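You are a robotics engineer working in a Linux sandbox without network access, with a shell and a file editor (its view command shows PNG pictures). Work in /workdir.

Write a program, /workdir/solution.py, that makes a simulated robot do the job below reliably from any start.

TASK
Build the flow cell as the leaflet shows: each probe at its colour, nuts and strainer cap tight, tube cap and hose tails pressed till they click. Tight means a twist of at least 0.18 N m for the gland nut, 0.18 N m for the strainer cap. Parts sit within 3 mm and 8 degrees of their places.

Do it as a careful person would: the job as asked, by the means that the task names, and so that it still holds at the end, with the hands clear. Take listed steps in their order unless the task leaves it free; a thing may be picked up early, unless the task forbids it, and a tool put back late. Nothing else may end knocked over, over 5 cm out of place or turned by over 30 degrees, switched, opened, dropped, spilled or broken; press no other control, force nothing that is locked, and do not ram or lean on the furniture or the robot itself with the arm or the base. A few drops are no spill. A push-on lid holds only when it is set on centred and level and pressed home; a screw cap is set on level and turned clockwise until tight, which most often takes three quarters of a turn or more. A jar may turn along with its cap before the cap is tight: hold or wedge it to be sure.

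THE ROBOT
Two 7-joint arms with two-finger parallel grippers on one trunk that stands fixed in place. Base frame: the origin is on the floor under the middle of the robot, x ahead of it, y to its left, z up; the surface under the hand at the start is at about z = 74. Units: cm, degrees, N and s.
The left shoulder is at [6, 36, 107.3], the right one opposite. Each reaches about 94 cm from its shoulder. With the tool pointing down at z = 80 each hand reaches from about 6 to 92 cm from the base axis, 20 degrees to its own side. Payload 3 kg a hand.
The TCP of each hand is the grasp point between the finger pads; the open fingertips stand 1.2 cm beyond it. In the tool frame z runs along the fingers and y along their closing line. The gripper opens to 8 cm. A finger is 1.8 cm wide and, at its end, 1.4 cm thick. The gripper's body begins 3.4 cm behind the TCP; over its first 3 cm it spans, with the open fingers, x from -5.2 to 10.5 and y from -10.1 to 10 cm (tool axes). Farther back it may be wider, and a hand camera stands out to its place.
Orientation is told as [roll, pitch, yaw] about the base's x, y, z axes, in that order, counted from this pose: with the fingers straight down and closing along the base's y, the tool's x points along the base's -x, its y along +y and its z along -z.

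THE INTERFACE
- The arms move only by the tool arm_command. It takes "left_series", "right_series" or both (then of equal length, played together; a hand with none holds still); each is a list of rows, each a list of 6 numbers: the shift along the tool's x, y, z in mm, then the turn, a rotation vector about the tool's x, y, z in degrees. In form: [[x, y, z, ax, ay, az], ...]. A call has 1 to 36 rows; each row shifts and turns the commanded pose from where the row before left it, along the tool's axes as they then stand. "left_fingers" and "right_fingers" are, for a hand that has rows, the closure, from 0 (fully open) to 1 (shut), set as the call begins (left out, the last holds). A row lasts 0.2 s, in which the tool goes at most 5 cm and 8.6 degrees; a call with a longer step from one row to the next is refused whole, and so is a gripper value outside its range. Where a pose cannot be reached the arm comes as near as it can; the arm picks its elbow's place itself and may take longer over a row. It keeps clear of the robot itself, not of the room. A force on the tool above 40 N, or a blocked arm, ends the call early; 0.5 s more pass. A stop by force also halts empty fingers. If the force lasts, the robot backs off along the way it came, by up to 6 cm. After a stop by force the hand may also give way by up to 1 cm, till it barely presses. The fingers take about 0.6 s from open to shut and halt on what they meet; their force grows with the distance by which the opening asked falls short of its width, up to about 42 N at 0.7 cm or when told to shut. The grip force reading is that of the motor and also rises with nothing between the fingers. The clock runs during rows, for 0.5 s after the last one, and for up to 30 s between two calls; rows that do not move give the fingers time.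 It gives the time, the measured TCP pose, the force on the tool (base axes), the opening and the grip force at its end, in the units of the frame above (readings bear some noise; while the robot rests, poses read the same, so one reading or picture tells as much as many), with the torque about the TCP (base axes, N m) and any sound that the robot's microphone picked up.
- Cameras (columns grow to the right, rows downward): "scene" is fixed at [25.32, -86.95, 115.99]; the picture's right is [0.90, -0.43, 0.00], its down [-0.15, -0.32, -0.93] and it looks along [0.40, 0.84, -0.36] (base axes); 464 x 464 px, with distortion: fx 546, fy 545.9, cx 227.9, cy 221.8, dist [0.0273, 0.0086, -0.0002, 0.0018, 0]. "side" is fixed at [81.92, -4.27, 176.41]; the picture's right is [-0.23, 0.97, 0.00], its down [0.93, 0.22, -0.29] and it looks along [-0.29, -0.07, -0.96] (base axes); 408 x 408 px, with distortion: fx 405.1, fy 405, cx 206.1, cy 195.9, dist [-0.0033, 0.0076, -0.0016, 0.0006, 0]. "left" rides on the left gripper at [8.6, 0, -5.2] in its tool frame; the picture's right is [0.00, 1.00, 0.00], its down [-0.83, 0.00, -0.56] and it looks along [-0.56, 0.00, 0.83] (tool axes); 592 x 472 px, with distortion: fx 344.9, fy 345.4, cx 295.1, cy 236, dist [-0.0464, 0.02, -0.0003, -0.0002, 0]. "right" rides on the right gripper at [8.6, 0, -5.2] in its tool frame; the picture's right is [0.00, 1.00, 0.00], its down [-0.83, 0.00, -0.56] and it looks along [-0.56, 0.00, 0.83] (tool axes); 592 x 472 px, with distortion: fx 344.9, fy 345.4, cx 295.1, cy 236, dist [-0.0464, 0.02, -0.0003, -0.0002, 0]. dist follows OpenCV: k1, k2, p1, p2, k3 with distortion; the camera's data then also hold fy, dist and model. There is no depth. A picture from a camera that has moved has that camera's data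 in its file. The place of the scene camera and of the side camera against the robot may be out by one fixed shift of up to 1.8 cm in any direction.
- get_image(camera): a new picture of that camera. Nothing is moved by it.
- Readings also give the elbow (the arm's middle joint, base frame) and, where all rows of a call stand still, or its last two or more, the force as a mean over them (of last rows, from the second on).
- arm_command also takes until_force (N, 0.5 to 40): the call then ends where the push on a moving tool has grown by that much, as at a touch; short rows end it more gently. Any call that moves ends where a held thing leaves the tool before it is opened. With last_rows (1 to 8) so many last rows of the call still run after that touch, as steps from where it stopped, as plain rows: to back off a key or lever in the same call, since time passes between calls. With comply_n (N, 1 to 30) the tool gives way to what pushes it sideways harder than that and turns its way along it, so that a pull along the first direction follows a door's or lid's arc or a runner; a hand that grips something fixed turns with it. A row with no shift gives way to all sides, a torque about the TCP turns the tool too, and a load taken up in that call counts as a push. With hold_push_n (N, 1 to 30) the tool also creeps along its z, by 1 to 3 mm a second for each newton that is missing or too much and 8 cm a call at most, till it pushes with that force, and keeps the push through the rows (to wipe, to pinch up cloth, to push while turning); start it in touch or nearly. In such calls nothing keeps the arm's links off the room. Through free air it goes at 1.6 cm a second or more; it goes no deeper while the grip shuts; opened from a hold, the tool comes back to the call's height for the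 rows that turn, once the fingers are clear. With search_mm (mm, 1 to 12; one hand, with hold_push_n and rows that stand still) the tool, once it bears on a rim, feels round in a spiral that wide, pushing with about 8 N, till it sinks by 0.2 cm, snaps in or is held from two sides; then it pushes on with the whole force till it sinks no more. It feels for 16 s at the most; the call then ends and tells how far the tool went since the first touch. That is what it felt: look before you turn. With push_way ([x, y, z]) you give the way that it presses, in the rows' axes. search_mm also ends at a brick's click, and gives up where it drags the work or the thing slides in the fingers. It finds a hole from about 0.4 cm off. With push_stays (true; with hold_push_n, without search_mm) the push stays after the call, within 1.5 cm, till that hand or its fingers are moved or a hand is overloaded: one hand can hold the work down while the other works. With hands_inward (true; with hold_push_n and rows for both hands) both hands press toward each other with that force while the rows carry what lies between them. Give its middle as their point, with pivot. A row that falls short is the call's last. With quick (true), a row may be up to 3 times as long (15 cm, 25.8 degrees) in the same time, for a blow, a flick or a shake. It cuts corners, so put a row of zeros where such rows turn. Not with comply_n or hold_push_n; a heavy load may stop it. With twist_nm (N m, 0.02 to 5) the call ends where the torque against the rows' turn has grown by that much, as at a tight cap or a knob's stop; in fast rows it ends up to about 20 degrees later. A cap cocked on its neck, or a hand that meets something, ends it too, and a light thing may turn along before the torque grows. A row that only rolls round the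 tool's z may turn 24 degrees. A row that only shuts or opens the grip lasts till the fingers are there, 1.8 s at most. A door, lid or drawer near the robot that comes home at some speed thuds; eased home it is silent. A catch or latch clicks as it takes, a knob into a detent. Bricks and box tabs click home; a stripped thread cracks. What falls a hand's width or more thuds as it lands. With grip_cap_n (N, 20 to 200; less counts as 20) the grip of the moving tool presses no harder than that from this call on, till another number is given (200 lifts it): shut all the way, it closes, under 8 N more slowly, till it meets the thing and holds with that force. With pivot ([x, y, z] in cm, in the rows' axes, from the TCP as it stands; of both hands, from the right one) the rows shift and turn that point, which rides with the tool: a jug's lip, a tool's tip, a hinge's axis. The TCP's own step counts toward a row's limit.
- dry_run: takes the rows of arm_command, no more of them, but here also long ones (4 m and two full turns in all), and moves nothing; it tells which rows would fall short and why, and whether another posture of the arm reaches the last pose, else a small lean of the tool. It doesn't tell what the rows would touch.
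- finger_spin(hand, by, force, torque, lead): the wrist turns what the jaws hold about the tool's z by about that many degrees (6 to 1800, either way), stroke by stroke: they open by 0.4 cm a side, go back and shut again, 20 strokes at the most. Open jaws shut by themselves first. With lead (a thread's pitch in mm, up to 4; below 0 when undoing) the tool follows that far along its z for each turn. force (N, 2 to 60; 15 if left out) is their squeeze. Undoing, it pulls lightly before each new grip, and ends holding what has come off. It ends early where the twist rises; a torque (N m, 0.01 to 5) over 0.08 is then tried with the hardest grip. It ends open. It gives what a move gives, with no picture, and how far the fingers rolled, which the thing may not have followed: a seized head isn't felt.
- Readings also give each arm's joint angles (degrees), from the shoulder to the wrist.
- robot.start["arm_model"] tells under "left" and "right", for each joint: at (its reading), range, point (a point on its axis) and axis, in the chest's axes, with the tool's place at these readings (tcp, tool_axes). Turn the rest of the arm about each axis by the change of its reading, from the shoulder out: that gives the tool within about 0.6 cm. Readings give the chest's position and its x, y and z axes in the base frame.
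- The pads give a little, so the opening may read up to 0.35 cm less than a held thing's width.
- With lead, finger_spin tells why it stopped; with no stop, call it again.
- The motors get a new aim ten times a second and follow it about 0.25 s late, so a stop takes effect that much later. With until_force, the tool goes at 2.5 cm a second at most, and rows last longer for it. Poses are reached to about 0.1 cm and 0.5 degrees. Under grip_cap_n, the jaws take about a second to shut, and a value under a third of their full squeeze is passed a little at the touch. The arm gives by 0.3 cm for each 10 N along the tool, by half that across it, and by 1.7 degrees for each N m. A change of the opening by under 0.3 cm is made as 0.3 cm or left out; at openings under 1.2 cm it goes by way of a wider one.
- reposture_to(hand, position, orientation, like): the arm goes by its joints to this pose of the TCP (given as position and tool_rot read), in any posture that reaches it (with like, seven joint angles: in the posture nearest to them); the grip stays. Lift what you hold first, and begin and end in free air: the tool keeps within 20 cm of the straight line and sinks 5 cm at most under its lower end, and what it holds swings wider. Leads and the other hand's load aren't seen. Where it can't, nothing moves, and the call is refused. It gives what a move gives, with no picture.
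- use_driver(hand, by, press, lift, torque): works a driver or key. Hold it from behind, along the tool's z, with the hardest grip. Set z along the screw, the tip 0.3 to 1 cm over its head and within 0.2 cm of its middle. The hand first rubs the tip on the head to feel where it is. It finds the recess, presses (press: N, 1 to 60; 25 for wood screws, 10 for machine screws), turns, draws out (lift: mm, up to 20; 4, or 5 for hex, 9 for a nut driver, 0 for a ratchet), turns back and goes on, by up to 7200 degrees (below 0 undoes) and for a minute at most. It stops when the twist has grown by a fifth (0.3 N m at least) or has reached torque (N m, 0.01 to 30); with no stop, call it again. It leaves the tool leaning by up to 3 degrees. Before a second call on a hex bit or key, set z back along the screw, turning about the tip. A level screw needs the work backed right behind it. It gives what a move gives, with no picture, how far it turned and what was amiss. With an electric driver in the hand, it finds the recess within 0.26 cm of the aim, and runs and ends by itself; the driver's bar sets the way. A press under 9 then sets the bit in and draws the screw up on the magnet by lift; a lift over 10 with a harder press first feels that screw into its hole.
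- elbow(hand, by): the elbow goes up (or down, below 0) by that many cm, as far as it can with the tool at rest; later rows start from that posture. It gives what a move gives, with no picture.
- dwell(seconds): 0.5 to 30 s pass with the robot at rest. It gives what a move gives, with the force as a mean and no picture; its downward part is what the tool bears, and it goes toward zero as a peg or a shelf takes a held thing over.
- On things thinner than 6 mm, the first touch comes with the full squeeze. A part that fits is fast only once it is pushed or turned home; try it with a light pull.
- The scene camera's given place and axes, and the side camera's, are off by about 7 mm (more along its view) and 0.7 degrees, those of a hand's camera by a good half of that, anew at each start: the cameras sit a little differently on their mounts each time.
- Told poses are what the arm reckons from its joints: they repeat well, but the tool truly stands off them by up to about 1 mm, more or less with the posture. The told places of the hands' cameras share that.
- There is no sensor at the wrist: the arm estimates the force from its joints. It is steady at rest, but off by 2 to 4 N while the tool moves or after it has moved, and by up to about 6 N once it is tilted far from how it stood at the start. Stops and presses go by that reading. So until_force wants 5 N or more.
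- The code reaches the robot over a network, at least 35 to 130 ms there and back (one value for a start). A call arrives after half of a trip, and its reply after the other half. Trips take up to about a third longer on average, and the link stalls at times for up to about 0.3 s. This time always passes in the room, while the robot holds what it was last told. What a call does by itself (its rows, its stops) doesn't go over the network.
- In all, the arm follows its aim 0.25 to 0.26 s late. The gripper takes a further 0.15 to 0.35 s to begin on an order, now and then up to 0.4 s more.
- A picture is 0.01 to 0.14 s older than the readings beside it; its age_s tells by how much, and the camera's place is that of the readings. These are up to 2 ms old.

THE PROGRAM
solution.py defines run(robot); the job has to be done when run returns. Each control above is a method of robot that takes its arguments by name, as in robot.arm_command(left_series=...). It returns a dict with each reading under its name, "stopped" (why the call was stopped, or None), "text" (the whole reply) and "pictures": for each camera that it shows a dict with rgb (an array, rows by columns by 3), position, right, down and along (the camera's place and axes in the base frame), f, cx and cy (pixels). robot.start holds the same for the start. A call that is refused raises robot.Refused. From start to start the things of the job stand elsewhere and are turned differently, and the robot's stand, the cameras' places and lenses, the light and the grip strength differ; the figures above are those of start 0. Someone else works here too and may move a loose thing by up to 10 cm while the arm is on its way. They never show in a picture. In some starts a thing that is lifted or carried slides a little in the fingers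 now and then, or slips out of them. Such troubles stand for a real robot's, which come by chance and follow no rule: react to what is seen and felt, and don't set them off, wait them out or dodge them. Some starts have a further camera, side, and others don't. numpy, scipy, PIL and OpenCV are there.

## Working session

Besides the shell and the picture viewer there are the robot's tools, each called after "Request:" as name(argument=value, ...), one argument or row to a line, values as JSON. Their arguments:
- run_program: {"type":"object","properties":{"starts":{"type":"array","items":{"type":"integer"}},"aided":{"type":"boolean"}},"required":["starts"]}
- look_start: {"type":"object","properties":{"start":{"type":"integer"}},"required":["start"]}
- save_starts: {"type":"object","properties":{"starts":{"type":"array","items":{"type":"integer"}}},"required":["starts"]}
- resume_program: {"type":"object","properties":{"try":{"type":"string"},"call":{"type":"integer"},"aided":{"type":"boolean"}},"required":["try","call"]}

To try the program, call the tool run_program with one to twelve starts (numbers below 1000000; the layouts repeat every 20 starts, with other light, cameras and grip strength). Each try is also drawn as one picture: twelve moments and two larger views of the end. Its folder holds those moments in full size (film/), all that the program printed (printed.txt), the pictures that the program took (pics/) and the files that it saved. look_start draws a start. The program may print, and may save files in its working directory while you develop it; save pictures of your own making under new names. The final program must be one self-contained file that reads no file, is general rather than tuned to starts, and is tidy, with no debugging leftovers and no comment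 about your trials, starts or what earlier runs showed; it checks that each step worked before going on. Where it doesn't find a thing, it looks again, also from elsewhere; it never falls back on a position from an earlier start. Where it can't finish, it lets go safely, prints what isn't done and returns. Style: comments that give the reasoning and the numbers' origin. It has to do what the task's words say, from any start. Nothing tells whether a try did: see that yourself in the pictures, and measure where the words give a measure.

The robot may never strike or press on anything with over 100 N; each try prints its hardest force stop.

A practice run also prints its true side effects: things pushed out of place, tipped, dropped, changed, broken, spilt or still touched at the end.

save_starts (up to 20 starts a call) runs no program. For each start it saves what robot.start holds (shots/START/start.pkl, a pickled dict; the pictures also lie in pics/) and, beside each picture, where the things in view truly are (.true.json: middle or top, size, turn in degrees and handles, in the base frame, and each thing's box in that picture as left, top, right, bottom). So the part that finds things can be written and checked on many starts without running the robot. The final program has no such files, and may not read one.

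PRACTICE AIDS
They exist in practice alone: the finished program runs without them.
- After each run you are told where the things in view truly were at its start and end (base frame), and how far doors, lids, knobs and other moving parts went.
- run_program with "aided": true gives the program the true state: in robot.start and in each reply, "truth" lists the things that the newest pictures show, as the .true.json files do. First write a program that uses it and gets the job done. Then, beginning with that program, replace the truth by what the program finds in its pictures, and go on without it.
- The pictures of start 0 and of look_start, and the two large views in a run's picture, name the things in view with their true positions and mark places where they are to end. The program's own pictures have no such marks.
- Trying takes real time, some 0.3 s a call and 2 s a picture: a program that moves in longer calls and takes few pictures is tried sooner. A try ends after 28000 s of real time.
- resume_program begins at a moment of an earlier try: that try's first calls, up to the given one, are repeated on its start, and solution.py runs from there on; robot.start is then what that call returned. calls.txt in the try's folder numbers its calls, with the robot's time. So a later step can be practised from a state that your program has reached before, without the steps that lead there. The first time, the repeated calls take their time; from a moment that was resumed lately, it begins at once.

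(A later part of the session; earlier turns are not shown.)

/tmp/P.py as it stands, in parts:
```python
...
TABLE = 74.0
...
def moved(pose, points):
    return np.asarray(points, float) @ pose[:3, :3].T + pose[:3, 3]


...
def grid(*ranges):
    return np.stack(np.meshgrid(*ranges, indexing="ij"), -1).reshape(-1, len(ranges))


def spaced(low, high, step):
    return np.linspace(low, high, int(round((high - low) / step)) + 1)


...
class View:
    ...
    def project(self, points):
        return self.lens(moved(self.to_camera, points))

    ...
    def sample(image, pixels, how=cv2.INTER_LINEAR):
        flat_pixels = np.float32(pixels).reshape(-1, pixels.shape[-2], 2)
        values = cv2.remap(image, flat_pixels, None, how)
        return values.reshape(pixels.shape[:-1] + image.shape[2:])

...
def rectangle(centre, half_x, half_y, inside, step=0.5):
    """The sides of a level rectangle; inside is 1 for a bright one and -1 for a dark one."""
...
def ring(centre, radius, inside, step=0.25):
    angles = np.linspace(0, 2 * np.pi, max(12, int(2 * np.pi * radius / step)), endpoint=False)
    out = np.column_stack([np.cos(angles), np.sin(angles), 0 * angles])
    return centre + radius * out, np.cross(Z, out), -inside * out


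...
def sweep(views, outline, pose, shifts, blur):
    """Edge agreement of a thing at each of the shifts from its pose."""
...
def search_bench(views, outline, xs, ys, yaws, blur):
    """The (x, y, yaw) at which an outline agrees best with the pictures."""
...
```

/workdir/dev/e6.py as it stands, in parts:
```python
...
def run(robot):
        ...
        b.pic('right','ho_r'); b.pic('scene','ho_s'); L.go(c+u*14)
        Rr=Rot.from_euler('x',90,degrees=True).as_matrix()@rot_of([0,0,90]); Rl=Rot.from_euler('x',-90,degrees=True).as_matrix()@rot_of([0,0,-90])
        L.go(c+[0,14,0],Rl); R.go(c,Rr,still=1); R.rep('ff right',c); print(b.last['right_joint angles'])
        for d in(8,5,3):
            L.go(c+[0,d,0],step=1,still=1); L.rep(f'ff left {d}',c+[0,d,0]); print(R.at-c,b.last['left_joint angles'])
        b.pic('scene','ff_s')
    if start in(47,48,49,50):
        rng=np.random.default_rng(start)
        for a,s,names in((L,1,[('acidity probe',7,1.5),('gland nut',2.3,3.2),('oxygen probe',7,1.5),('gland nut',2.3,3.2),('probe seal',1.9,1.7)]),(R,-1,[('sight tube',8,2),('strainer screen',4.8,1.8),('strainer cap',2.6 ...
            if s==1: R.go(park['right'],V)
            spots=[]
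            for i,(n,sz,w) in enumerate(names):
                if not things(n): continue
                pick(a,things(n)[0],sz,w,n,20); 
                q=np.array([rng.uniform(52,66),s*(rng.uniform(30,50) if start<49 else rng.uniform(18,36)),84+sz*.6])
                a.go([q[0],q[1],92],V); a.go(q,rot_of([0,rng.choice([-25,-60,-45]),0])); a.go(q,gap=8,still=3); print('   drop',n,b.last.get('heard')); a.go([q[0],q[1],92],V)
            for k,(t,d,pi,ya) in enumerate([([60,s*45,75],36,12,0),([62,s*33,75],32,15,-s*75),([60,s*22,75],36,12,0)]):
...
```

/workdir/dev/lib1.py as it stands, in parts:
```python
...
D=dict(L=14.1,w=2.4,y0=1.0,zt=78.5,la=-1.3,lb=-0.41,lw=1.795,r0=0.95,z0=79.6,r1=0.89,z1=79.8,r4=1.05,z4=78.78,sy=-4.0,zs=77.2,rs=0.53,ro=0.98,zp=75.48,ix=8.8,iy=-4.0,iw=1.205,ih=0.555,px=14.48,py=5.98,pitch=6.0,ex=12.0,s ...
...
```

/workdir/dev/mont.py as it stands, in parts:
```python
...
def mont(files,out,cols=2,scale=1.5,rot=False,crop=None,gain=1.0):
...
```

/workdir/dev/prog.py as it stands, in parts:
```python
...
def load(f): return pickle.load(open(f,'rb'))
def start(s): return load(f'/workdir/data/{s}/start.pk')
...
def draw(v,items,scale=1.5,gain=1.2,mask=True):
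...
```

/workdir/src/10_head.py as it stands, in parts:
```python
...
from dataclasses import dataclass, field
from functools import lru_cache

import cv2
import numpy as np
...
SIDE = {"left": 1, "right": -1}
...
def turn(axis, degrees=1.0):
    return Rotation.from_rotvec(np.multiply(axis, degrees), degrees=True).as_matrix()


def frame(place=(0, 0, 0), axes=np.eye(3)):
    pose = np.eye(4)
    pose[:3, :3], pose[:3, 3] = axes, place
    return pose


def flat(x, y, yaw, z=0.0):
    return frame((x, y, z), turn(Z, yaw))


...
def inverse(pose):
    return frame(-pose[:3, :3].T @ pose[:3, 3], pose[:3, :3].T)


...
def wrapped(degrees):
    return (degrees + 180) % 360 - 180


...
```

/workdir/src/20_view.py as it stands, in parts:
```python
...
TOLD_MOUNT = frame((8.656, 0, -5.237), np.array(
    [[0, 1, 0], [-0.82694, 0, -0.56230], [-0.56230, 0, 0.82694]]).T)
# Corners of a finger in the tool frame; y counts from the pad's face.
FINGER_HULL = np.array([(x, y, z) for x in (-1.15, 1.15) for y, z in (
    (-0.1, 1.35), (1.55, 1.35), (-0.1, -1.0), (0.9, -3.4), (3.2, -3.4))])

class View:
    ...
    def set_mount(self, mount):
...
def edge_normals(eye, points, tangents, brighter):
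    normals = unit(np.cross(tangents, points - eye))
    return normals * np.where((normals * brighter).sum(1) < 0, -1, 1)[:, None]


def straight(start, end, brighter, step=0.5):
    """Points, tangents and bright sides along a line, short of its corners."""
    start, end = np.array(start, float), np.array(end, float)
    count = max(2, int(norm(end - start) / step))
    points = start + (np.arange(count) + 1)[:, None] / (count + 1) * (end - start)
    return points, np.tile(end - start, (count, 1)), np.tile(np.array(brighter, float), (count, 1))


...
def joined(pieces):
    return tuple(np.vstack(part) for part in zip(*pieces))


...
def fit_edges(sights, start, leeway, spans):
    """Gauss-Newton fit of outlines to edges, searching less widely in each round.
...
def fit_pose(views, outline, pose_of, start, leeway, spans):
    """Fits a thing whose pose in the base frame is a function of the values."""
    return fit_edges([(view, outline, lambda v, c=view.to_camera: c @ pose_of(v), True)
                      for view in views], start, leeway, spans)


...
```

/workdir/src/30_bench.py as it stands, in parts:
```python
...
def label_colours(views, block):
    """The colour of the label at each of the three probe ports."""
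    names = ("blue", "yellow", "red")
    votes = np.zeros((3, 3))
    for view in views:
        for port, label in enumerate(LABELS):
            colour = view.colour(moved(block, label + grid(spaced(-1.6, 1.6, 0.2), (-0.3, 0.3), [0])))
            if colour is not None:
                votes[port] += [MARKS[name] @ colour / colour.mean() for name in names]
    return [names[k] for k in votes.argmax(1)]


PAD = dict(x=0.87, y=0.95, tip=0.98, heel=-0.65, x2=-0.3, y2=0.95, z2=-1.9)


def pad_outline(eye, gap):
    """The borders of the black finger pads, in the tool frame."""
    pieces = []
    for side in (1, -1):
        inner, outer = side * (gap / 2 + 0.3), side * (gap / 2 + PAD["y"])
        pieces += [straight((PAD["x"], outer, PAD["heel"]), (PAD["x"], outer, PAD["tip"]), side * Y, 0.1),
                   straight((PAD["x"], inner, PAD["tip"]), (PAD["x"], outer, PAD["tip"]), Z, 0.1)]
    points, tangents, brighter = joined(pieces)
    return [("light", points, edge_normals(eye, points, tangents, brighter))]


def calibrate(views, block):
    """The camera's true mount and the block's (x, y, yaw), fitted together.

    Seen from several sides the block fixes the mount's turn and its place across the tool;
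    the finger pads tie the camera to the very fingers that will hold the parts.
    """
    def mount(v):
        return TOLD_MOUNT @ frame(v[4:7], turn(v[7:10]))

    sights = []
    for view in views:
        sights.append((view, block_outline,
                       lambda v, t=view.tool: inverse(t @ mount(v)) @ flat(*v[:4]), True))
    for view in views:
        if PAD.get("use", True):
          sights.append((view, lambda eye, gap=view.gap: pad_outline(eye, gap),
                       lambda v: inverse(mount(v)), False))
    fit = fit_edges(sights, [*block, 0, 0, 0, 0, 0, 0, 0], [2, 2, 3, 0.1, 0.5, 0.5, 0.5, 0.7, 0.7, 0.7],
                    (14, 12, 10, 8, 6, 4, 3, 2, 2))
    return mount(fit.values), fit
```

```bash
cd /workdir && python3 - <<'EOF'
import re
f='src/30_bench.py'; s=open(f).read()
a=s.index('PAD = dict('); b=s.index('def calibrate')
s=s[:a]+'''def pad_outline(eye, gap):
    """The borders of the black finger pads, in the tool frame."""
    pieces = []
    for side in (1, -1):
        inner, face, heel = (side * (gap / 2 + y) for y in (0.2, 0.94, 0.8))
        pieces += [straight((0.92, face, -0.55), (0.92, face, 0.87), side * Y, 0.1),
                   straight((0.92, inner, 0.92), (0.92, face, 0.92), Z, 0.1),
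                   straight((-0.65, heel, -0.65), (0.82, heel, -0.65), side * Y, 0.1),
                   straight((-0.75, inner, -0.65), (-0.75, heel, -0.65), -X, 0.1)]
    points, tangents, brighter = joined(pieces)
    return [("light", points, edge_normals(eye, points, tangents, brighter))]


def calibrate(views, block):
    """The camera's true mount, and the fit of the block (x, y, yaw, z) that goes with it.

    Seen from several sides the block fixes the mount's tilt and its place across the tool;
    the finger pads tie the camera to the very fingers that will hold the parts. The mount
    is off by millimetres, which is up to 25 pixels at the pads: hence the wide first rounds.
    """
    def mount(v):
        return TOLD_MOUNT @ frame(v[4:7], turn(v[7:10]))

    blocks = [(view, block_outline, lambda v, t=view.tool: inverse(t @ mount(v)) @ flat(*v[:4]), True)
              for view in views]
    pads = [(view, lambda eye, gap=view.gap: pad_outline(eye, gap), lambda v: inverse(mount(v)), False)
            for view in views]
    leeway = [2, 2, 3, 0.1, 0.5, 0.5, 0.5, 0.7, 0.7, 0.7]
    fit = fit_edges(blocks, [*block, 0, 0, 0, 0, 0, 0, 0], leeway, (14, 12, 10, 8, 6, 4, 3))
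    fit = fit_edges(blocks + pads, fit.values, leeway, (12, 9, 6, 4, 3, 2, 2))
    return mount(fit.values), fit


'''
s=s.replace('''    return [names[k] for k in votes.argmax(1)]''','''    order = max(permutations(range(3)), key=lambda order: votes[range(3), order].sum())
    return [names[k] for k in order]''')
open(f,'w').write(s)
f='src/10_head.py'; s=open(f).read()
s=s.replace('from functools import lru_cache\n','from functools import lru_cache\nfrom itertools import permutations\n'); open(f,'w').write(s)
f='src/20_view.py'; s=open(f).read()
s=s.replace('''for x in (-1.15, 1.15) for y, z in (
    (-0.1, 1.35), (1.55, 1.35), (-0.1, -1.0), (0.9, -3.4), (3.2, -3.4))])''','''for x in (-1.0, 1.0) for y, z in (
    (0.0, 1.1), (1.45, 1.1), (0.0, -0.9), (1.2, -3.4), (3.0, -3.4))])'''); open(f,'w').write(s)
EOF
cat > dev/t2.py <<'EOF'
from prog import *
out={}; D=[]
for s in range(20,40):
  b=start(s)['truth'][0]; r={}
  for h in SIDE:
    cs=[view(f'data/{s}/{h}_c{k}.pkl') for k in range(3)]
    rng=np.random.default_rng(s)
    m,g=calibrate(cs,np.r_[b['centre'][:2],b['yaw']]+rng.normal(size=3)*[.5,.5,.5])
    out[s,h]=(m,g.values); r[h]=np.r_[g.values[:2]-b['centre'][:2],wrapped(g.values[2]-b['yaw']),g.values[3],g.share]
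    for c in cs: c.set_mount(m)
    each=np.array([fit_pose([c],block_outline,lambda v:flat(*v),g.values[:4],(.3,.3,1,.3),(3,2,2)).values-g.values[:4] for c in cs])
    D.append(each)
    lc=''.join(c[0] for c in label_colours(cs,flat(*g.values[:3])))
    if lc!='byr': print(s,h,lc)
  print(s,r['left'],r['right'],r['left']-r['right'])
print(np.round(np.std(D,(0,1)),3))
pickle.dump(out,open('dev/cal.pkl','wb'))
EOF
python3 dev/t2.py
```

```text
20 [-0.06  0.1   0.28 -0.15  0.88] [ 0.09 -0.04  0.05  0.04  0.86] [-0.15  0.14  0.24 -0.19  0.03]
21 [-0.05  0.1   0.26 -0.07  0.9 ] [-0.03  0.09  0.11 -0.01  0.83] [-0.02  0.02  0.15 -0.06  0.07]
22 [-0.08 -0.08 -0.14 -0.14  0.89] [-0.1   0.01 -0.04  0.05  0.87] [ 0.01 -0.09 -0.1  -0.2   0.02]
23 [-0.09 -0.06  0.29 -0.07  0.87] [-0.12  0.01  0.27  0.    0.9 ] [ 0.03 -0.07  0.01 -0.08 -0.03]
24 [ 0.03 -0.02  0.14 -0.05  0.9 ] [-0.   -0.05  0.16 -0.08  0.9 ] [ 0.03  0.03 -0.01  0.03 -0.01]
25 [ 0.06 -0.02  0.44 -0.07  0.9 ] [-0.01 -0.1   0.56 -0.09  0.86] [ 0.07  0.08 -0.13  0.02  0.05]
26 left bry
26 [-0.12 -2.7  -0.1   0.    0.49] [-0.16  0.1   0.13  0.    0.86] [ 0.04 -2.8  -0.23 -0.   -0.37]
27 [ 0.08 -0.01  0.9  -0.08  0.9 ] [ 0.07 -0.09  0.25 -0.1   0.87] [0.01 0.08 0.66 0.02 0.03]
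28 [-0.06  0.02  0.14 -0.18  0.88] [-0.05  0.06 -0.01 -0.04  0.89] [-0.01 -0.03  0.15 -0.14 -0.01]
29 [-0.1   0.08 -0.38 -0.12  0.88] [-0.19  0.05 -0.52 -0.02  0.84] [ 0.09  0.03  0.14 -0.1   0.04]
30 [-0.12  0.07  0.51 -0.14  0.89] [ 0.08  0.13  0.46 -0.01  0.9 ] [-0.19 -0.06  0.04 -0.13 -0.01]
31 [ 0.11  0.16 -0.08 -0.07  0.91] [ 0.13  0.01 -0.43 -0.04  0.86] [-0.02  0.16  0.35 -0.03  0.05]
32 [-0.03 -0.01 -0.17  0.08  0.88] [-0.01 -0.01 -0.03 -0.02  0.9 ] [-0.01 -0.01 -0.14  0.1  -0.02]
33 [-0.1   0.05  0.22 -0.06  0.89] [0.   0.16 0.2  0.04 0.91] [-0.1  -0.1   0.02 -0.1  -0.03]
34 [ 0.11  0.01  0.26 -0.05  0.86] [ 0.15 -0.04 -0.02  0.01  0.86] [-0.04  0.05  0.28 -0.05  0.  ]
35 [ 0.01  0.16 -0.09 -0.09  0.88] [ 0.04  0.17 -0.24  0.02  0.9 ] [-0.03 -0.01  0.15 -0.11 -0.02]
36 [-0.05 -0.06 -0.09  0.03  0.86] [-0.05  0.04 -0.31 -0.01  0.88] [ 0.   -0.09  0.22  0.04 -0.02]
37 [ 0.01 -0.02 -0.33 -0.07  0.9 ] [-0.02 -0.07 -0.45 -0.01  0.87] [ 0.03  0.05  0.13 -0.06  0.04]
38 [ 0.07 -0.05  0.22 -0.06  0.91] [ 0.04 -0.09  0.12 -0.02  0.91] [ 0.03  0.04  0.1  -0.04 -0.  ]
39 [-0.03 -0.03  0.21 -0.09  0.87] [-0.04 -0.02  0.19 -0.08  0.88] [ 0.01 -0.    0.02 -0.01 -0.01]
[0.01 0.01 0.03 0.03]
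```

```bash
cd /workdir && sed -i 's/rng.normal(size=3)\*\[.5,.5,.5\]/0/' dev/t2.py && python3 dev/t2.py | tail -1 && cat > dev/t4.py <<'EOF'
from prog import *
cal=load('dev/cal.pkl')
def edge(a,b,br):
    def o(eye):
        p,t,d=straight(a,b,br,0.5); return [('light',p,edge_normals(eye,p,t,d))]
    return o
def tray(hx,hy,z=75.0):
    def o(eye):
        p,t,d=joined(rectangle(z*Z,hx,hy,-1,1.)); return [('light',p,edge_normals(eye,p,t,d))]
    return o
ims=[];T={}
for s in range(20,40):
  for h,k in SIDE.items():
    vs=[view(f'data/{s}/{h}_s{i}.pkl',cal[s,h][0]) for i in range(3)]
    hx,hy=(9.5,10.5) if h=='left' else (9.5,10.5)
    best=None
    for hx,hy in((9,12),(10,10),(10,11),(9,11),(11,11),(10,12)):
        r=search_bench(vs[:2],tray(hx,hy),spaced(50,74,.5),k*spaced(14,52,.5),spaced(-20,20,4),2.5)
        sc=sweep(vs,tray(hx,hy),flat(*r),np.zeros((1,3)),2.5)[0]
        if best is None or sc>best[0]: best=sc,r,hx,hy
    _,r,hx,hy=best
    S=[]
    for w in vs:
        for q in(1,-1):
            S+=[(w,edge((q*hx,-hy+1,75),(q*hx,hy-1,75),q*X),lambda v,c=w.to_camera,q=q:c@flat(*v[:3])@frame((q*v[3],0,v[5])),True),(w,edge((-hx+1,q*hy,75),(hx-1,q*hy,75),q*Y),lambda v,c=w.to_camera,q=q:c@flat(*v[:3])@frame((0,q*v[4],v[5])),True)]
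    f=fit_edges(S,[*r,0,0,0],[1,1,3,1,1,.01],(10,8,6,4,3)); v=f.values; T[s,h]=v[:3]
    print(s,h,v[:3],hx+v[3],hy+v[4],round(f.share,2))
    g=grid(spaced(12,-12,.1),spaced(13,-13,.1),[75.1]); w=vs[1 if h=='left' else 0]
    ims.append(w.sample(w.rgb,w.project(moved(flat(*v[:3]),g)).reshape(241,261,2))[:,:,::-1])
  if s==27: break
mont(ims[0::2]+ims[1::2],'v/m.png',8,0.9,gain=1.3)
EOF
python3 dev/t4.py
```

```text
[0.01 0.01 0.03 0.02]
20 left [60.31 23.44  0.26] 9.145800068528814 12.096128116215493 0.6Traceback (most recent call last):
  File "/workdir/dev/t4.py", line 28, in <module>
    g=grid(spaced(12,-12,.1),spaced(13,-13,.1),[75.1]); w=vs[1 if h=='left' else 0]
           ~~~~~~^^^^^^^^^^^
  File "/tmp/P.py", line 87, in spaced
    return np.linspace(low, high, int(round((high - low) / step)) + 1)
           ~~~~~~~~~~~^^^^^^^^^^^^^^^^^^^^^^^^^^^^^^^^^^^^^^^^^^^^^^^^
    raise ValueError(
        f"Number of samples, {num}, must be non-negative."
    )
ValueError: Number of samples, -239, must be non-negative.
```

View /workdir/v/m.png

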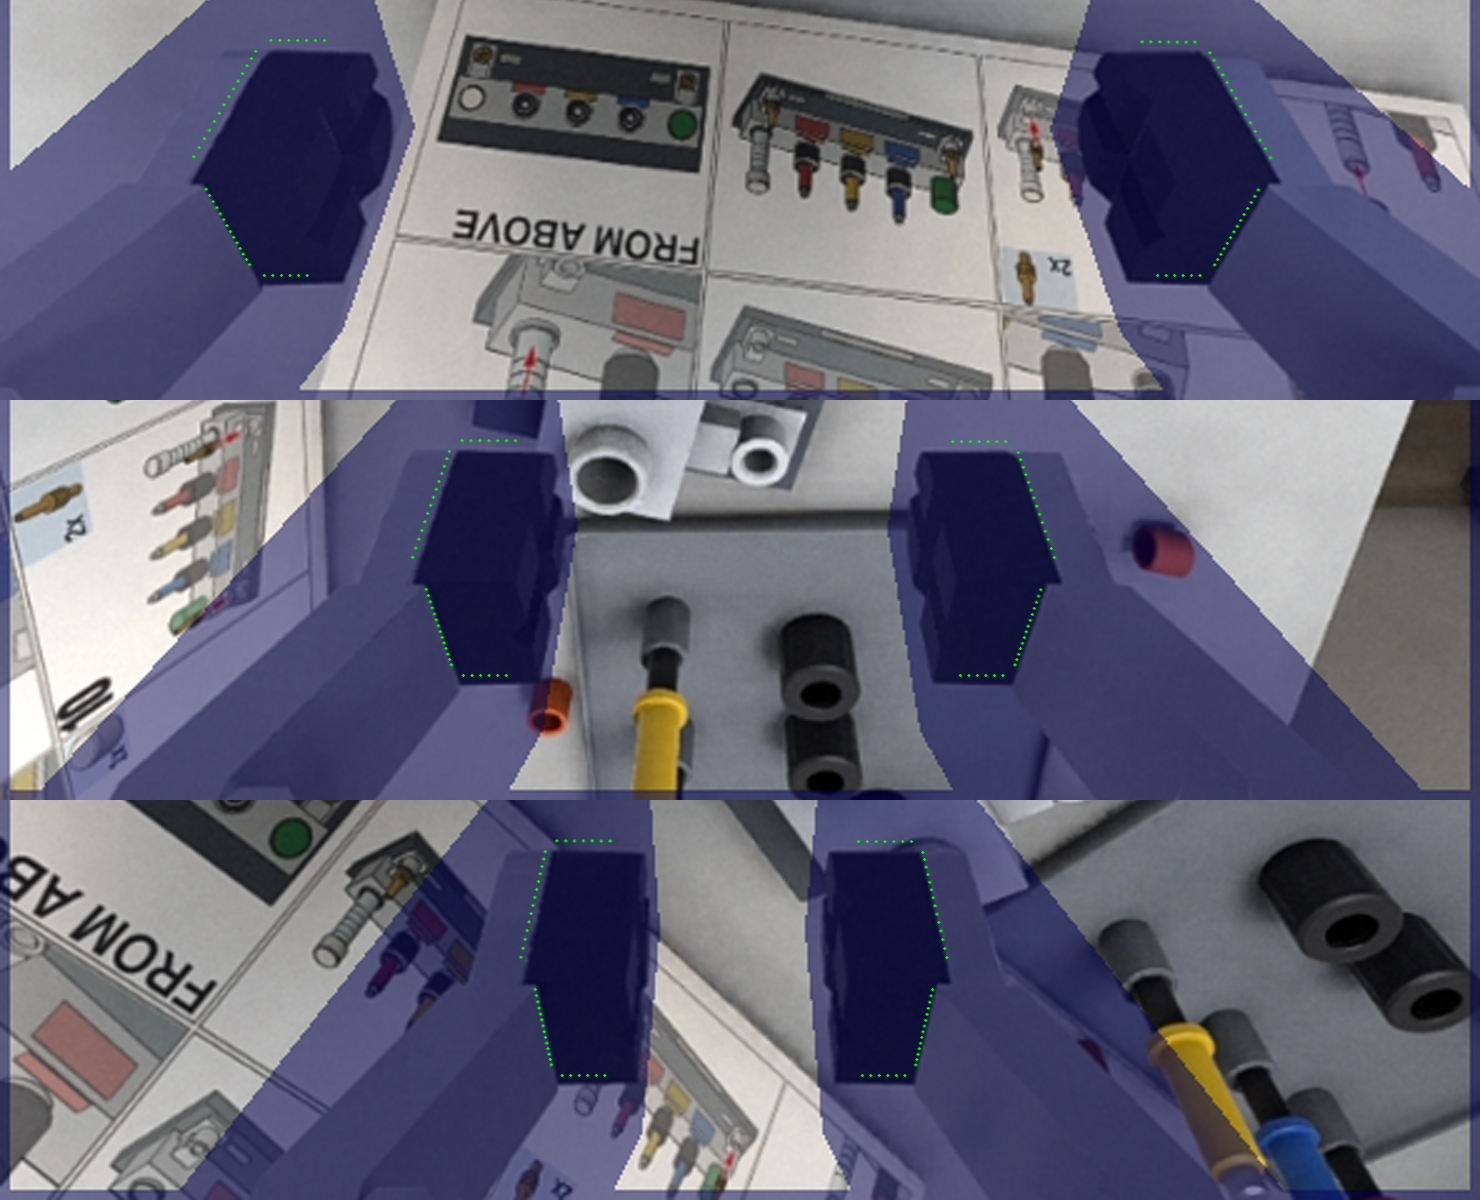

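```bash
cd /workdir && sed -i 's/grid(spaced(12,-12,.1),spaced(13,-13,.1),\[75.1\])/grid(-spaced(-12,12,.1),-spaced(-13,13,.1),[75.1])/' dev/t4.py && python3 dev/t4.py
```

```text
20 left [60.31 23.44  0.26] 9.145800068528814 12.096128116215493 0.6
20 right [ 63.91 -37.32 -10.2 ] 10.316768188909363 10.59753153792772 0.57
21 left [62.42 31.93  3.11] 10.27116852547084 10.92856883846393 0.64
21 right [ 65.48 -26.86   4.1 ] 8.791031351338198 11.806446877644891 0.47
22 left [60.48 23.58  0.64] 10.247684654789957 10.743340179766937 0.57
22 right [ 61.64 -38.57   3.9 ] 10.302981778178948 10.74313069582414 0.64
23 left [66.51 22.03 -0.09] 10.333500194591823 10.884013619270501 0.61
23 right [ 68.35 -35.18   2.16] 10.329843899012563 10.167940502215531 0.57
24 left [66.62 24.53  0.12] 10.305834172343324 10.839882337681075 0.56
24 right [ 65.8  -38.35  -5.01] 8.7085557650314 11.774560377066457 0.6
25 left [61.56 29.47  0.13] 10.281067923361215 10.31506765735689 0.63
25 right [ 60.5  -32.42   2.03] 8.696314681722614 11.779829017493753 0.55
26 left [66.52 34.18 -0.06] 10.336035581040427 10.6029009111217 0.53
26 right [ 67.95 -26.81   0.14] 8.809432130562021 11.825674599207746 0.54
27 left [59.71 31.28 -3.89] 10.263906304256638 10.290597784408057 0.56
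27 right [ 63.19 -25.18  -4.22] 10.28767885373577 10.833756024419314 0.5
```

View /workdir/v/m.png

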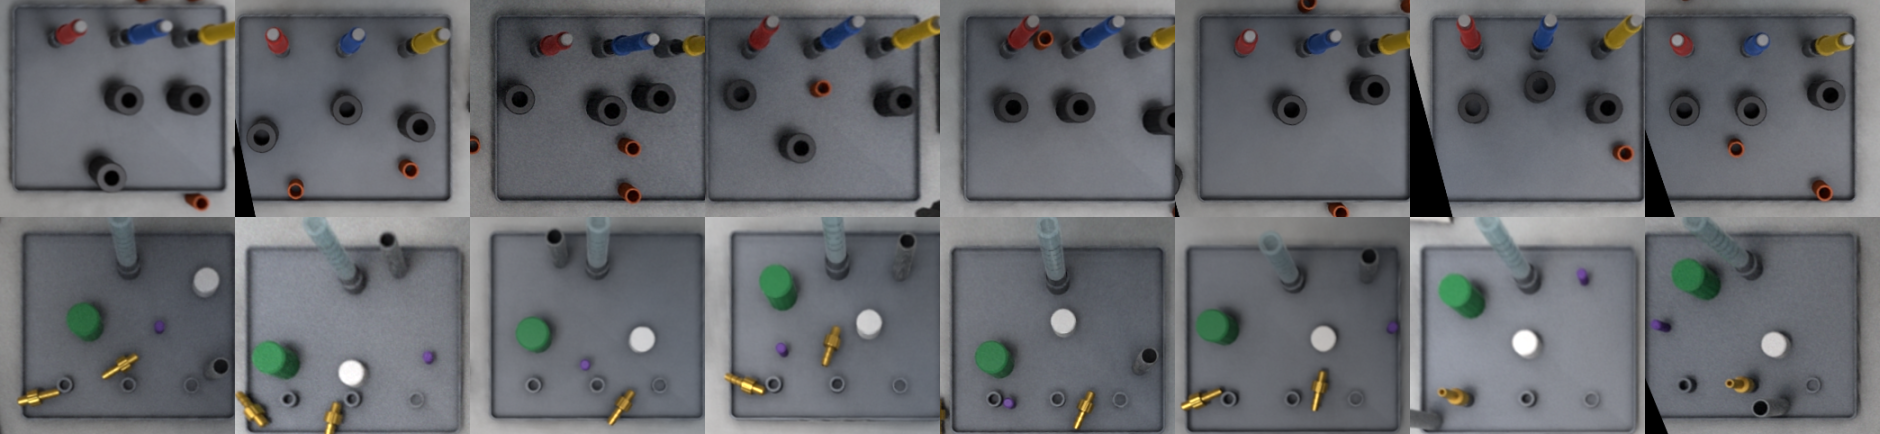

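```bash
cd /workdir && cat > dev/t4.py <<'EOF'
from prog import *
cal=load('dev/cal.pkl')
def edge(a,b,br):
    def o(eye):
        p,t,d=straight(a,b,br,0.5); return [('light',p,edge_normals(eye,p,t,d))]
    return o
def tray(hx,hy,z=75.0):
    def o(eye):
        p,t,d=joined(rectangle(z*Z,hx,hy,-1,1.)); return [('light',p,edge_normals(eye,p,t,d))]
    return o
def hole(r):
    def o(eye):
        p,t,d=ring(0*Z,r,-1,.15); return [('light',p,edge_normals(eye,p,t,d))]
    return o
T={};HS=[];RR={}
for s in range(20,40):
  for h,k in SIDE.items():
    vs=[view(f'data/{s}/{h}_s{i}.pkl',cal[s,h][0]) for i in range(3)]
    hx,hy=10.3,11.8
    r=search_bench(vs[:2],tray(hx,hy),spaced(50,74,.5),k*spaced(14,52,.5),spaced(-20,20,2),2.5)
    S=[]
    for w in vs:
        for q in(1,-1):
            S+=[(w,edge((q*hx,-hy+1,75),(q*hx,hy-1,75),q*X),lambda v,c=w.to_camera,q=q:c@flat(*v[:3])@frame((q*v[3],0,v[5])),True),(w,edge((-hx+1,q*hy,75),(hx-1,q*hy,75),q*Y),lambda v,c=w.to_camera,q=q:c@flat(*v[:3])@frame((0,q*v[4],v[5])),True)]
    f=fit_edges(S,[*r,0,0,0],[1,1,3,1,1,.01],(6,4,3)); v=f.values; T[s,h]=v[:3]; HS.append([hx+v[3],hy+v[4],f.share])
    I=inverse(flat(*v[:3]))
    print(s,h,v[:3],round(f.share,2),[moved(I,t['centre'])[:2].round(1).tolist() for t in start(s)['truth'] if t['name'] in (('acidity probe','oxygen probe') if k>0 else ('sight tube',))])
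    if k<0:
        ws=vs+[view(f,cal[s,h][0]) for f in glob.glob(f'data/{s}/right_p*.pkl')]
        for y,r0,z0 in((7,.6,75.5),(0,.6,75.5),(-7,.65,74.9)):
            g=fit_pose(ws,hole(r0),lambda u:flat(*v[:3])@frame(u[:3],np.diag([u[3],u[3],1])),[-6.6,y,z0,1],[.3,.3,.5,.2],(5,4,3,2)); RR.setdefault(y,[]).append([*g.values[:3],g.values[3]*r0,g.share])
print(np.median(HS,0),np.std(HS,0))
for y in RR: print(y,np.median(RR[y],0),np.std(RR[y],0))
pickle.dump(T,open('dev/trays.pkl','wb'))
mont([draw(view(f'data/{s}/{h}_s{i}.pkl'),[],1,1.1,False) for s,h,i in((20,'left',2),(23,'left',3),(26,'right',3),(31,'left',3),(33,'right',2),(37,'right',3))],'v/m.png',3,1,True)
EOF
python3 dev/t4.py
```

```text
20 left [61.4  23.44  0.25] 0.71 [[6.7, -0.5], [6.7, -7.5]]
20 right [ 63.7  -38.52 -10.22] 0.7 [[6.4, -0.0]]
21 left [62.38 32.79  3.12] 0.84 [[6.6, -0.1], [6.6, -7.1]]
21 right [ 63.93 -26.97   4.14] 0.66 [[6.6, -0.1]]
22 left [60.5  22.22  0.63] 0.75 [[6.7, -0.3], [6.7, -7.3]]
22 right [ 61.72 -39.63   3.86] 0.76 [[6.7, -0.0]]
23 left [66.51 22.94 -0.04] 0.75 [[6.6, 0.1], [6.6, -6.9]]
23 right [ 68.4  -36.81   2.15] 0.74 [[6.6, -0.0]]
24 left [66.61 22.89  0.06] 0.82 [[6.5, 0.1], [6.5, -6.9]]
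24 right [ 64.24 -38.21  -4.97] 0.81 [[6.6, 0.1]]
25 left [61.56 28.    0.08] 0.84 [[6.5, -0.0], [6.5, -7.0]]
25 right [ 58.94 -32.47   2.1 ] 0.76 [[6.7, -0.1]]
26 left [66.52 33.   -0.09] 0.74 [[6.6, 0.0], [6.6, -7.0]]
26 right [ 66.44 -26.81   0.13] 0.75 [[6.7, -0.2]]
27 left [59.81 32.77 -3.85] 0.73 [[6.5, 0.1], [6.5, -6.9]]
27 right [ 63.38 -22.49  -4.16] 0.46 [[6.5, -1.0]]
28 left [60.89 23.41 -2.82] 0.74 [[6.6, -0.4], [6.7, -7.4]]
28 right [ 59.67 -35.8   -7.14] 0.8 [[6.7, -0.1]]
29 left [61.37 38.08  0.04] 0.78 [[6.7, -0.1], [6.7, -7.1]]
29 right [ 63.54 -26.83   9.09] 0.42 [[6.7, 1.3]]
30 left [61.15 37.03 -0.12] 0.76 [[6.7, -0.1], [6.7, -7.1]]
30 right [ 58.94 -18.2    0.51] 0.72 [[6.6, 0.2]]
31 left [61.57 23.46  0.21] 0.76 [[6.5, -0.5], [6.5, -7.5]]
31 right [ 61.61 -36.96  -0.07] 0.74 [[6.5, -0.0]]
32 left [61.45 24.31 -0.13] 0.36 [[6.7, -1.3], [6.7, -8.3]]
32 right [ 60.99 -36.06  -3.85] 0.85 [[6.6, 0.0]]
33 left [66.47 43.09 -0.08] 0.76 [[6.6, -0.1], [6.6, -7.1]]
33 right [ 66.71 -18.25  -0.16] 0.62 [[6.4, 1.3]]
34 left [63.11 23.03  1.78] 0.73 [[6.5, -0.0], [6.4, -7.0]]
34 right [ 61.5  -37.36 -13.65] 0.75 [[6.5, -0.0]]
35 left [68.3  29.18 -2.59] 0.79 [[6.5, -0.2], [6.5, -7.2]]
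35 right [ 68.67 -29.96 -13.09] 0.82 [[6.5, -0.2]]
36 left [61.53 32.93  0.08] 0.71 [[6.6, 0.1], [6.6, -6.9]]
36 right [ 60.15 -27.63  -1.11] 0.78 [[6.6, -0.0]]
37 left [61.38 22.02 -1.91] 0.77 [[6.5, -0.3], [6.6, -7.3]]
37 right [ 62.37 -38.12  -1.12] 0.75 [[6.6, 0.1]]
38 left [66.6  24.42  0.19] 0.43 [[6.5, -1.4], [6.5, -8.4]]
38 right [ 67.39 -37.55   8.81] 0.69 [[6.5, 0.2]]
39 left [61.52 32.98  0.03] 0.74 [[6.6, 0.0], [6.6, -7.0]]
39 right [ 62.39 -27.69   1.83] 0.76 [[6.5, -0.0]]
[10.28 11.78  0.75] [0.03 0.2  0.11]
7 [-6.63  7.01 75.53  0.55  0.85] [0.08 0.08 0.16 0.08 0.29]
0 [-6.64  0.   75.51  0.55  0.88] [0.07 0.09 0.07 0.01 0.24]
-7 [-6.64 -7.01 74.87  0.63  0.83] [0.07 0.06 0.12 0.05 0.26]
```

View /workdir/v/m.png

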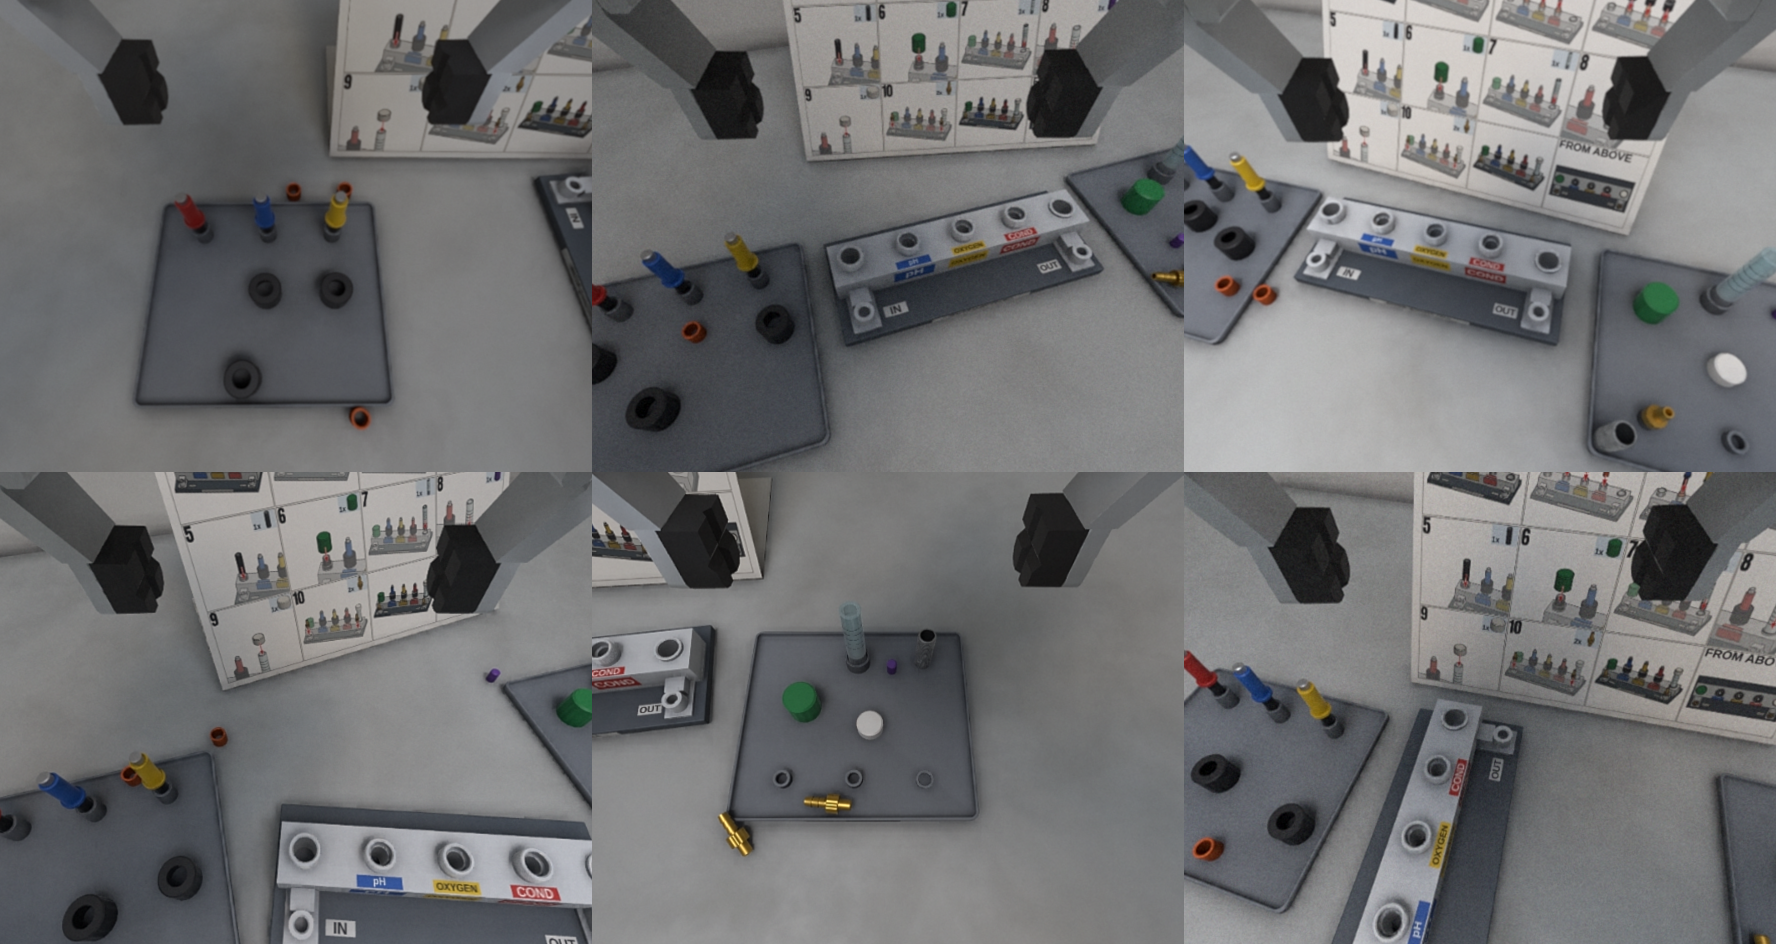

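```bash
cd /workdir && cat >> src/30_bench.py <<'EOF'
# A tray's frame lies in its middle; holders are (x, y, top, bore, outer radius).
TRAY = np.array([10.25, 11.75, 75.1])
TRAY_FLOOR = 74.5
HOLDERS = {
    "left": [(6.6, y, 76.4, 0.7, 1.0) for y in (-7, 0, 7)],
    "right": [(6.6, 0, 76.0, 1.08, 1.35), (-6.6, 7, 75.5, 0.55, 0.85),
              (-6.6, 0, 75.5, 0.55, 0.85), (-6.6, -7, 74.9, 0.63, 0.9)],
}


def tray_outline(eye, side):
    """The dark tray against the table: the foot of its near walls, the rim of its far ones."""
    points, tangents, brighter = joined(rectangle(0 * Z, *TRAY[:2], -1, 1.0))
    points[:, 2] = np.where(((eye - points) * brighter).sum(1) > 0, TABLE + 0.2, TRAY[2] - 0.1)
    rings = [ring((x, y, top), bore, -1) for x, y, top, bore, _ in HOLDERS[side] if x < 0]
    points, tangents, brighter = joined([(points, tangents, brighter), *rings])
    return [("light", points, edge_normals(eye, points, tangents, brighter))]


def find_tray(views, side):
    def outline(eye):
        return tray_outline(eye, side)

    rough = search_bench(views, outline, spaced(48, 76, 0.3), SIDE[side] * spaced(10, 55, 0.3),
                         spaced(-30, 30, 1.5), 2.0)
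    return fit_pose(views, outline, lambda v: flat(*v), rough, (1, 1, 3), (4, 3, 2))


# The leaflet leans back; its frame lies in the middle of its lower edge, x away from the robot.
LEAFLET_HALF = 21.0
LEAFLET_UP = 29.7 * np.array([np.cos(np.radians(57)), 0, np.sin(np.radians(57))])
LEAFLET = np.array([(0, k * LEAFLET_HALF, TABLE + 0.2) + up * LEAFLET_UP for k in (1, -1) for up in (0, 1)])


def leaflet_outline(eye):
    left, left_top, right, right_top = LEAFLET
    points, tangents, brighter = joined([
        straight(left, right, LEAFLET_UP, 1.0), straight(left, left_top, -Y, 1.0),
        straight(right, right_top, Y, 1.0)])
    return [("light", points, edge_normals(eye, points, tangents, brighter))]


def find_leaflet(views):
    rough = search_bench(views, leaflet_outline, spaced(70, 92, 0.4), spaced(-24, 24, 0.4),
                         spaced(-24, 24, 1.5), 2.0)
    return fit_pose(views, leaflet_outline, lambda v: flat(*v), rough, (1, 1, 3), (5, 4, 3))


EOF
cat > dev/t5.py <<'EOF'
from prog import *
cal=load('dev/cal.pkl'); T={}; Q=[]
def edge(a,b,br):
    def o(eye):
        p,t,d=straight(a,b,br,0.5); return [('light',p,edge_normals(eye,p,t,d))]
    return o
ims=[]
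for s in range(20,40):
  line=f'{s}'
  for h,k in SIDE.items():
    vs=[view(f'data/{s}/{h}_s{i}.pkl',cal[s,h][0]) for i in range(4)]
    t=time.time(); f=find_tray(vs[:3],h); T[s,h]=f.values; I=inverse(flat(*f.values))
    line+=f' | {time.time()-t:.0f}s {f.share:.2f} '+str([moved(I,t['centre'])[:2].round(1).tolist() for t in start(s)['truth'] if t['name'] in (('acidity probe',) if k>0 else ('sight tube',))])
    t=time.time(); g=find_leaflet(vs[2:]); T[s,h+'L']=g.values
    l,lt,r,rt=LEAFLET; S=[]
    for w in vs[2:]:
        b=lambda v,c=w.to_camera:c@flat(*v[:3])
        S+=[(w,edge(l,r,LEAFLET_UP),lambda v,b=b:b(v)@frame((0,0,v[5])),True)]+[(w,edge(a,c,-q*Y),lambda v,b=b,q=q:b(v)@frame((0,q*v[3],74+v[5]),turn(Y,-v[4]))@frame(-74*Z),True) for a,c,q in((l,lt,1),(r,rt,-1))]
    e=fit_edges(S,[*g.values,0,0,0],[1,1,3,1,5,.5],(8,6,4,3,2)); Q.append([*e.values[3:],e.share])
    line+=f' L {g.values} {g.share:.2f} {e.values[3:]}'
    if s in(20,23,31) : ims.append(draw(vs[3 if k>0 else 2],[(leaflet_outline,flat(*g.values)),(lambda e:tray_outline(e,h),flat(*f.values))],1,1.1,False))
  print(line)
print(np.median(Q,0),np.std(Q,0)); pickle.dump(T,open('dev/trays.pkl','wb')); mont(ims,'v/m.png',3,1,True)
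EOF
python3 dev/t5.py
```

```text
20 | 6s 0.68 [[6.7, -0.1]] L [78.35 -5.04 -0.76] 0.78 [0.12 3.36 0.12] | 9s 0.70 [[6.5, -0.1]] L [78.61 -5.55 -1.08] 0.63 [0.02 3.07 0.49]
21 | 6s 0.82 [[6.6, -0.1]] L [80.25 12.9  -8.31] 0.74 [-0.06  3.06  0.45] | 9s 0.65 [[6.7, -0.1]] L [80.34 13.29 -8.6 ] 0.75 [0.09 3.09 0.3 ]
22 | 6s 0.78 [[6.7, 0.1]] L [78.7  -1.44  0.82] 0.79 [0.02 3.24 0.26] | 9s 0.75 [[6.7, -0.0]] L [78.75 -1.47  0.85] 0.74 [0.08 3.2  0.36]
23 | 6s 0.69 [[6.6, 0.1]] L [ 87.21 -11.98 -10.37] 0.83 [-0.08  3.39  0.38] | 8s 0.69 [[6.7, -0.0]] L [ 87.11 -12.18 -10.66] 0.78 [0.13 2.96 0.16]
24 | 5s 0.75 [[6.5, 0.1]] L [ 85.77 -15.97  14.14] 0.80 [0.15 3.14 0.37] | 8s 0.79 [[6.6, 0.1]] L [ 85.69 -15.58  14.07] 0.87 [-0.01  3.01  0.43]
25 | 7s 0.83 [[6.5, -0.0]] L [80.05  6.49 -9.78] 0.72 [-0.57  3.13  0.51] | 9s 0.80 [[6.7, -0.1]] L [79.8   6.14 -9.81] 0.75 [-0.07  2.09  0.54]
26 | 6s 0.69 [[6.6, 0.0]] L [81.77  3.11 -4.38] 0.73 [-0.    3.2   0.44] | 9s 0.62 [[6.7, -0.2]] L [81.61  3.   -4.26] 0.81 [0.06 3.04 0.38]
27 | 6s 0.73 [[6.5, 0.1]] L [80.09  5.08  2.36] 0.65 [-0.49  3.09  0.36] | 9s 0.67 [[6.5, 0.1]] L [80.01  5.59  1.55] 0.78 [0.   2.91 0.4 ]
28 | 7s 0.77 [[6.6, -0.0]] L [82.93 -7.07 -1.9 ] 0.85 [0.11 3.38 0.13] | 9s 0.82 [[6.7, -0.1]] L [82.96 -7.39 -2.19] 0.69 [0.02 3.06 0.35]
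29 | 6s 0.72 [[6.7, -0.1]] L [83.41 10.92 12.44] 0.76 [-0.02  3.03  0.39] | 9s 0.72 [[6.8, -0.2]] L [83.54 10.56 12.11] 0.74 [0.05 3.26 0.37]
30 | 6s 0.72 [[6.8, -0.1]] L [79.6   2.02  0.42] 0.73 [-0.04  3.1   0.35] | 9s 0.39 [[6.6, 1.1]] L [79.98  1.86  0.29] 0.83 [0.07 3.12 0.39]
31 | 6s 0.76 [[6.5, -0.1]] L [ 82.79 -11.82   6.69] 0.82 [0.02 3.34 0.26] | 9s 0.74 [[6.5, -0.0]] L [ 82.79 -11.63   6.22] 0.68 [0.01 3.14 0.37]
32 | 6s 0.45 [[6.7, -0.5]] L [ 83.95 -10.05  -1.74] 0.81 [0.01 3.36 0.52] | 9s 0.85 [[6.6, -0.0]] L [83.94 -9.53 -1.71] 0.78 [-0.48  3.17  0.4 ]
33 | 6s 0.32 [[1.5, 22.5]] L [84.31 16.32  3.63] 0.91 [-0.12  3.03  0.17] | 9s 0.32 [[6.5, 1.2]] L [84.69 16.71  3.51] 0.84 [0.16 3.54 0.38]
34 | 6s 0.66 [[6.5, 0.0]] L [ 79.52 -11.54  -1.3 ] 0.74 [0.09 3.42 0.23] | 9s 0.77 [[6.5, -0.0]] L [ 79.49 -11.11  -1.66] 0.77 [-0.52  3.05  0.48]
35 | 6s 0.76 [[6.5, -0.2]] L [88.42  2.93 -6.81] 0.79 [-0.12  2.98  0.6 ] | 9s 0.71 [[6.6, -0.1]] L [88.52  3.38 -7.02] 0.75 [-0.05  2.83  0.6 ]
36 | 6s 0.70 [[6.6, 0.0]] L [83.05  4.25  2.07] 0.67 [-0.48  3.44  0.45] | 9s 0.80 [[6.7, -0.0]] L [82.98  5.05  1.77] 0.85 [0.09 3.76 0.29]
37 | 6s 0.49 [[6.5, 2.1]] L [ 77.67 -12.09   2.5 ] 0.78 [0.06 3.21 0.24] | 9s 0.76 [[6.6, 0.0]] L [ 77.63 -11.55   2.22] 0.76 [-0.51  2.91  0.52]
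38 | 6s 0.67 [[6.5, 0.1]] L [ 88.5  -11.15   0.82] 0.87 [-0.02  3.64  0.32] | 9s 0.71 [[6.6, 0.1]] L [ 88.48 -11.59   0.62] 0.74 [0.01 3.23 0.41]
39 | 6s 0.72 [[6.6, 0.0]] L [80.24 12.51 -9.34] 0.75 [0.06 3.07 0.23] | 8s 0.79 [[6.5, 0.0]] L [80.37 12.91 -9.44] 0.81 [0.05 3.5  0.33]
[0.01 3.14 0.37 0.93] [0.2  0.27 0.12 0.04]
```

```bash
cd /workdir && sed -i 's/np.radians(57)/np.radians(60)/g; s/TABLE + 0.2) + up/TABLE + 0.55) + up/' src/30_bench.py && cat > dev/t6.py <<'EOF'
from prog import *
cal=load('dev/cal.pkl'); T=load('dev/trays.pkl'); ims=[]
for s,h in((30,'right'),(33,'left'),(37,'left')):
    for i in range(3):
        ims.append(draw(view(f'data/{s}/{h}_s{i}.pkl',cal[s,h][0]),[(lambda e:tray_outline(e,h),flat(*T[s,h]))],1,1.1,False))
mont(ims,'v/m.png',3,1,True)
EOF
python3 dev/t6.py
```

```text
(no output)
```

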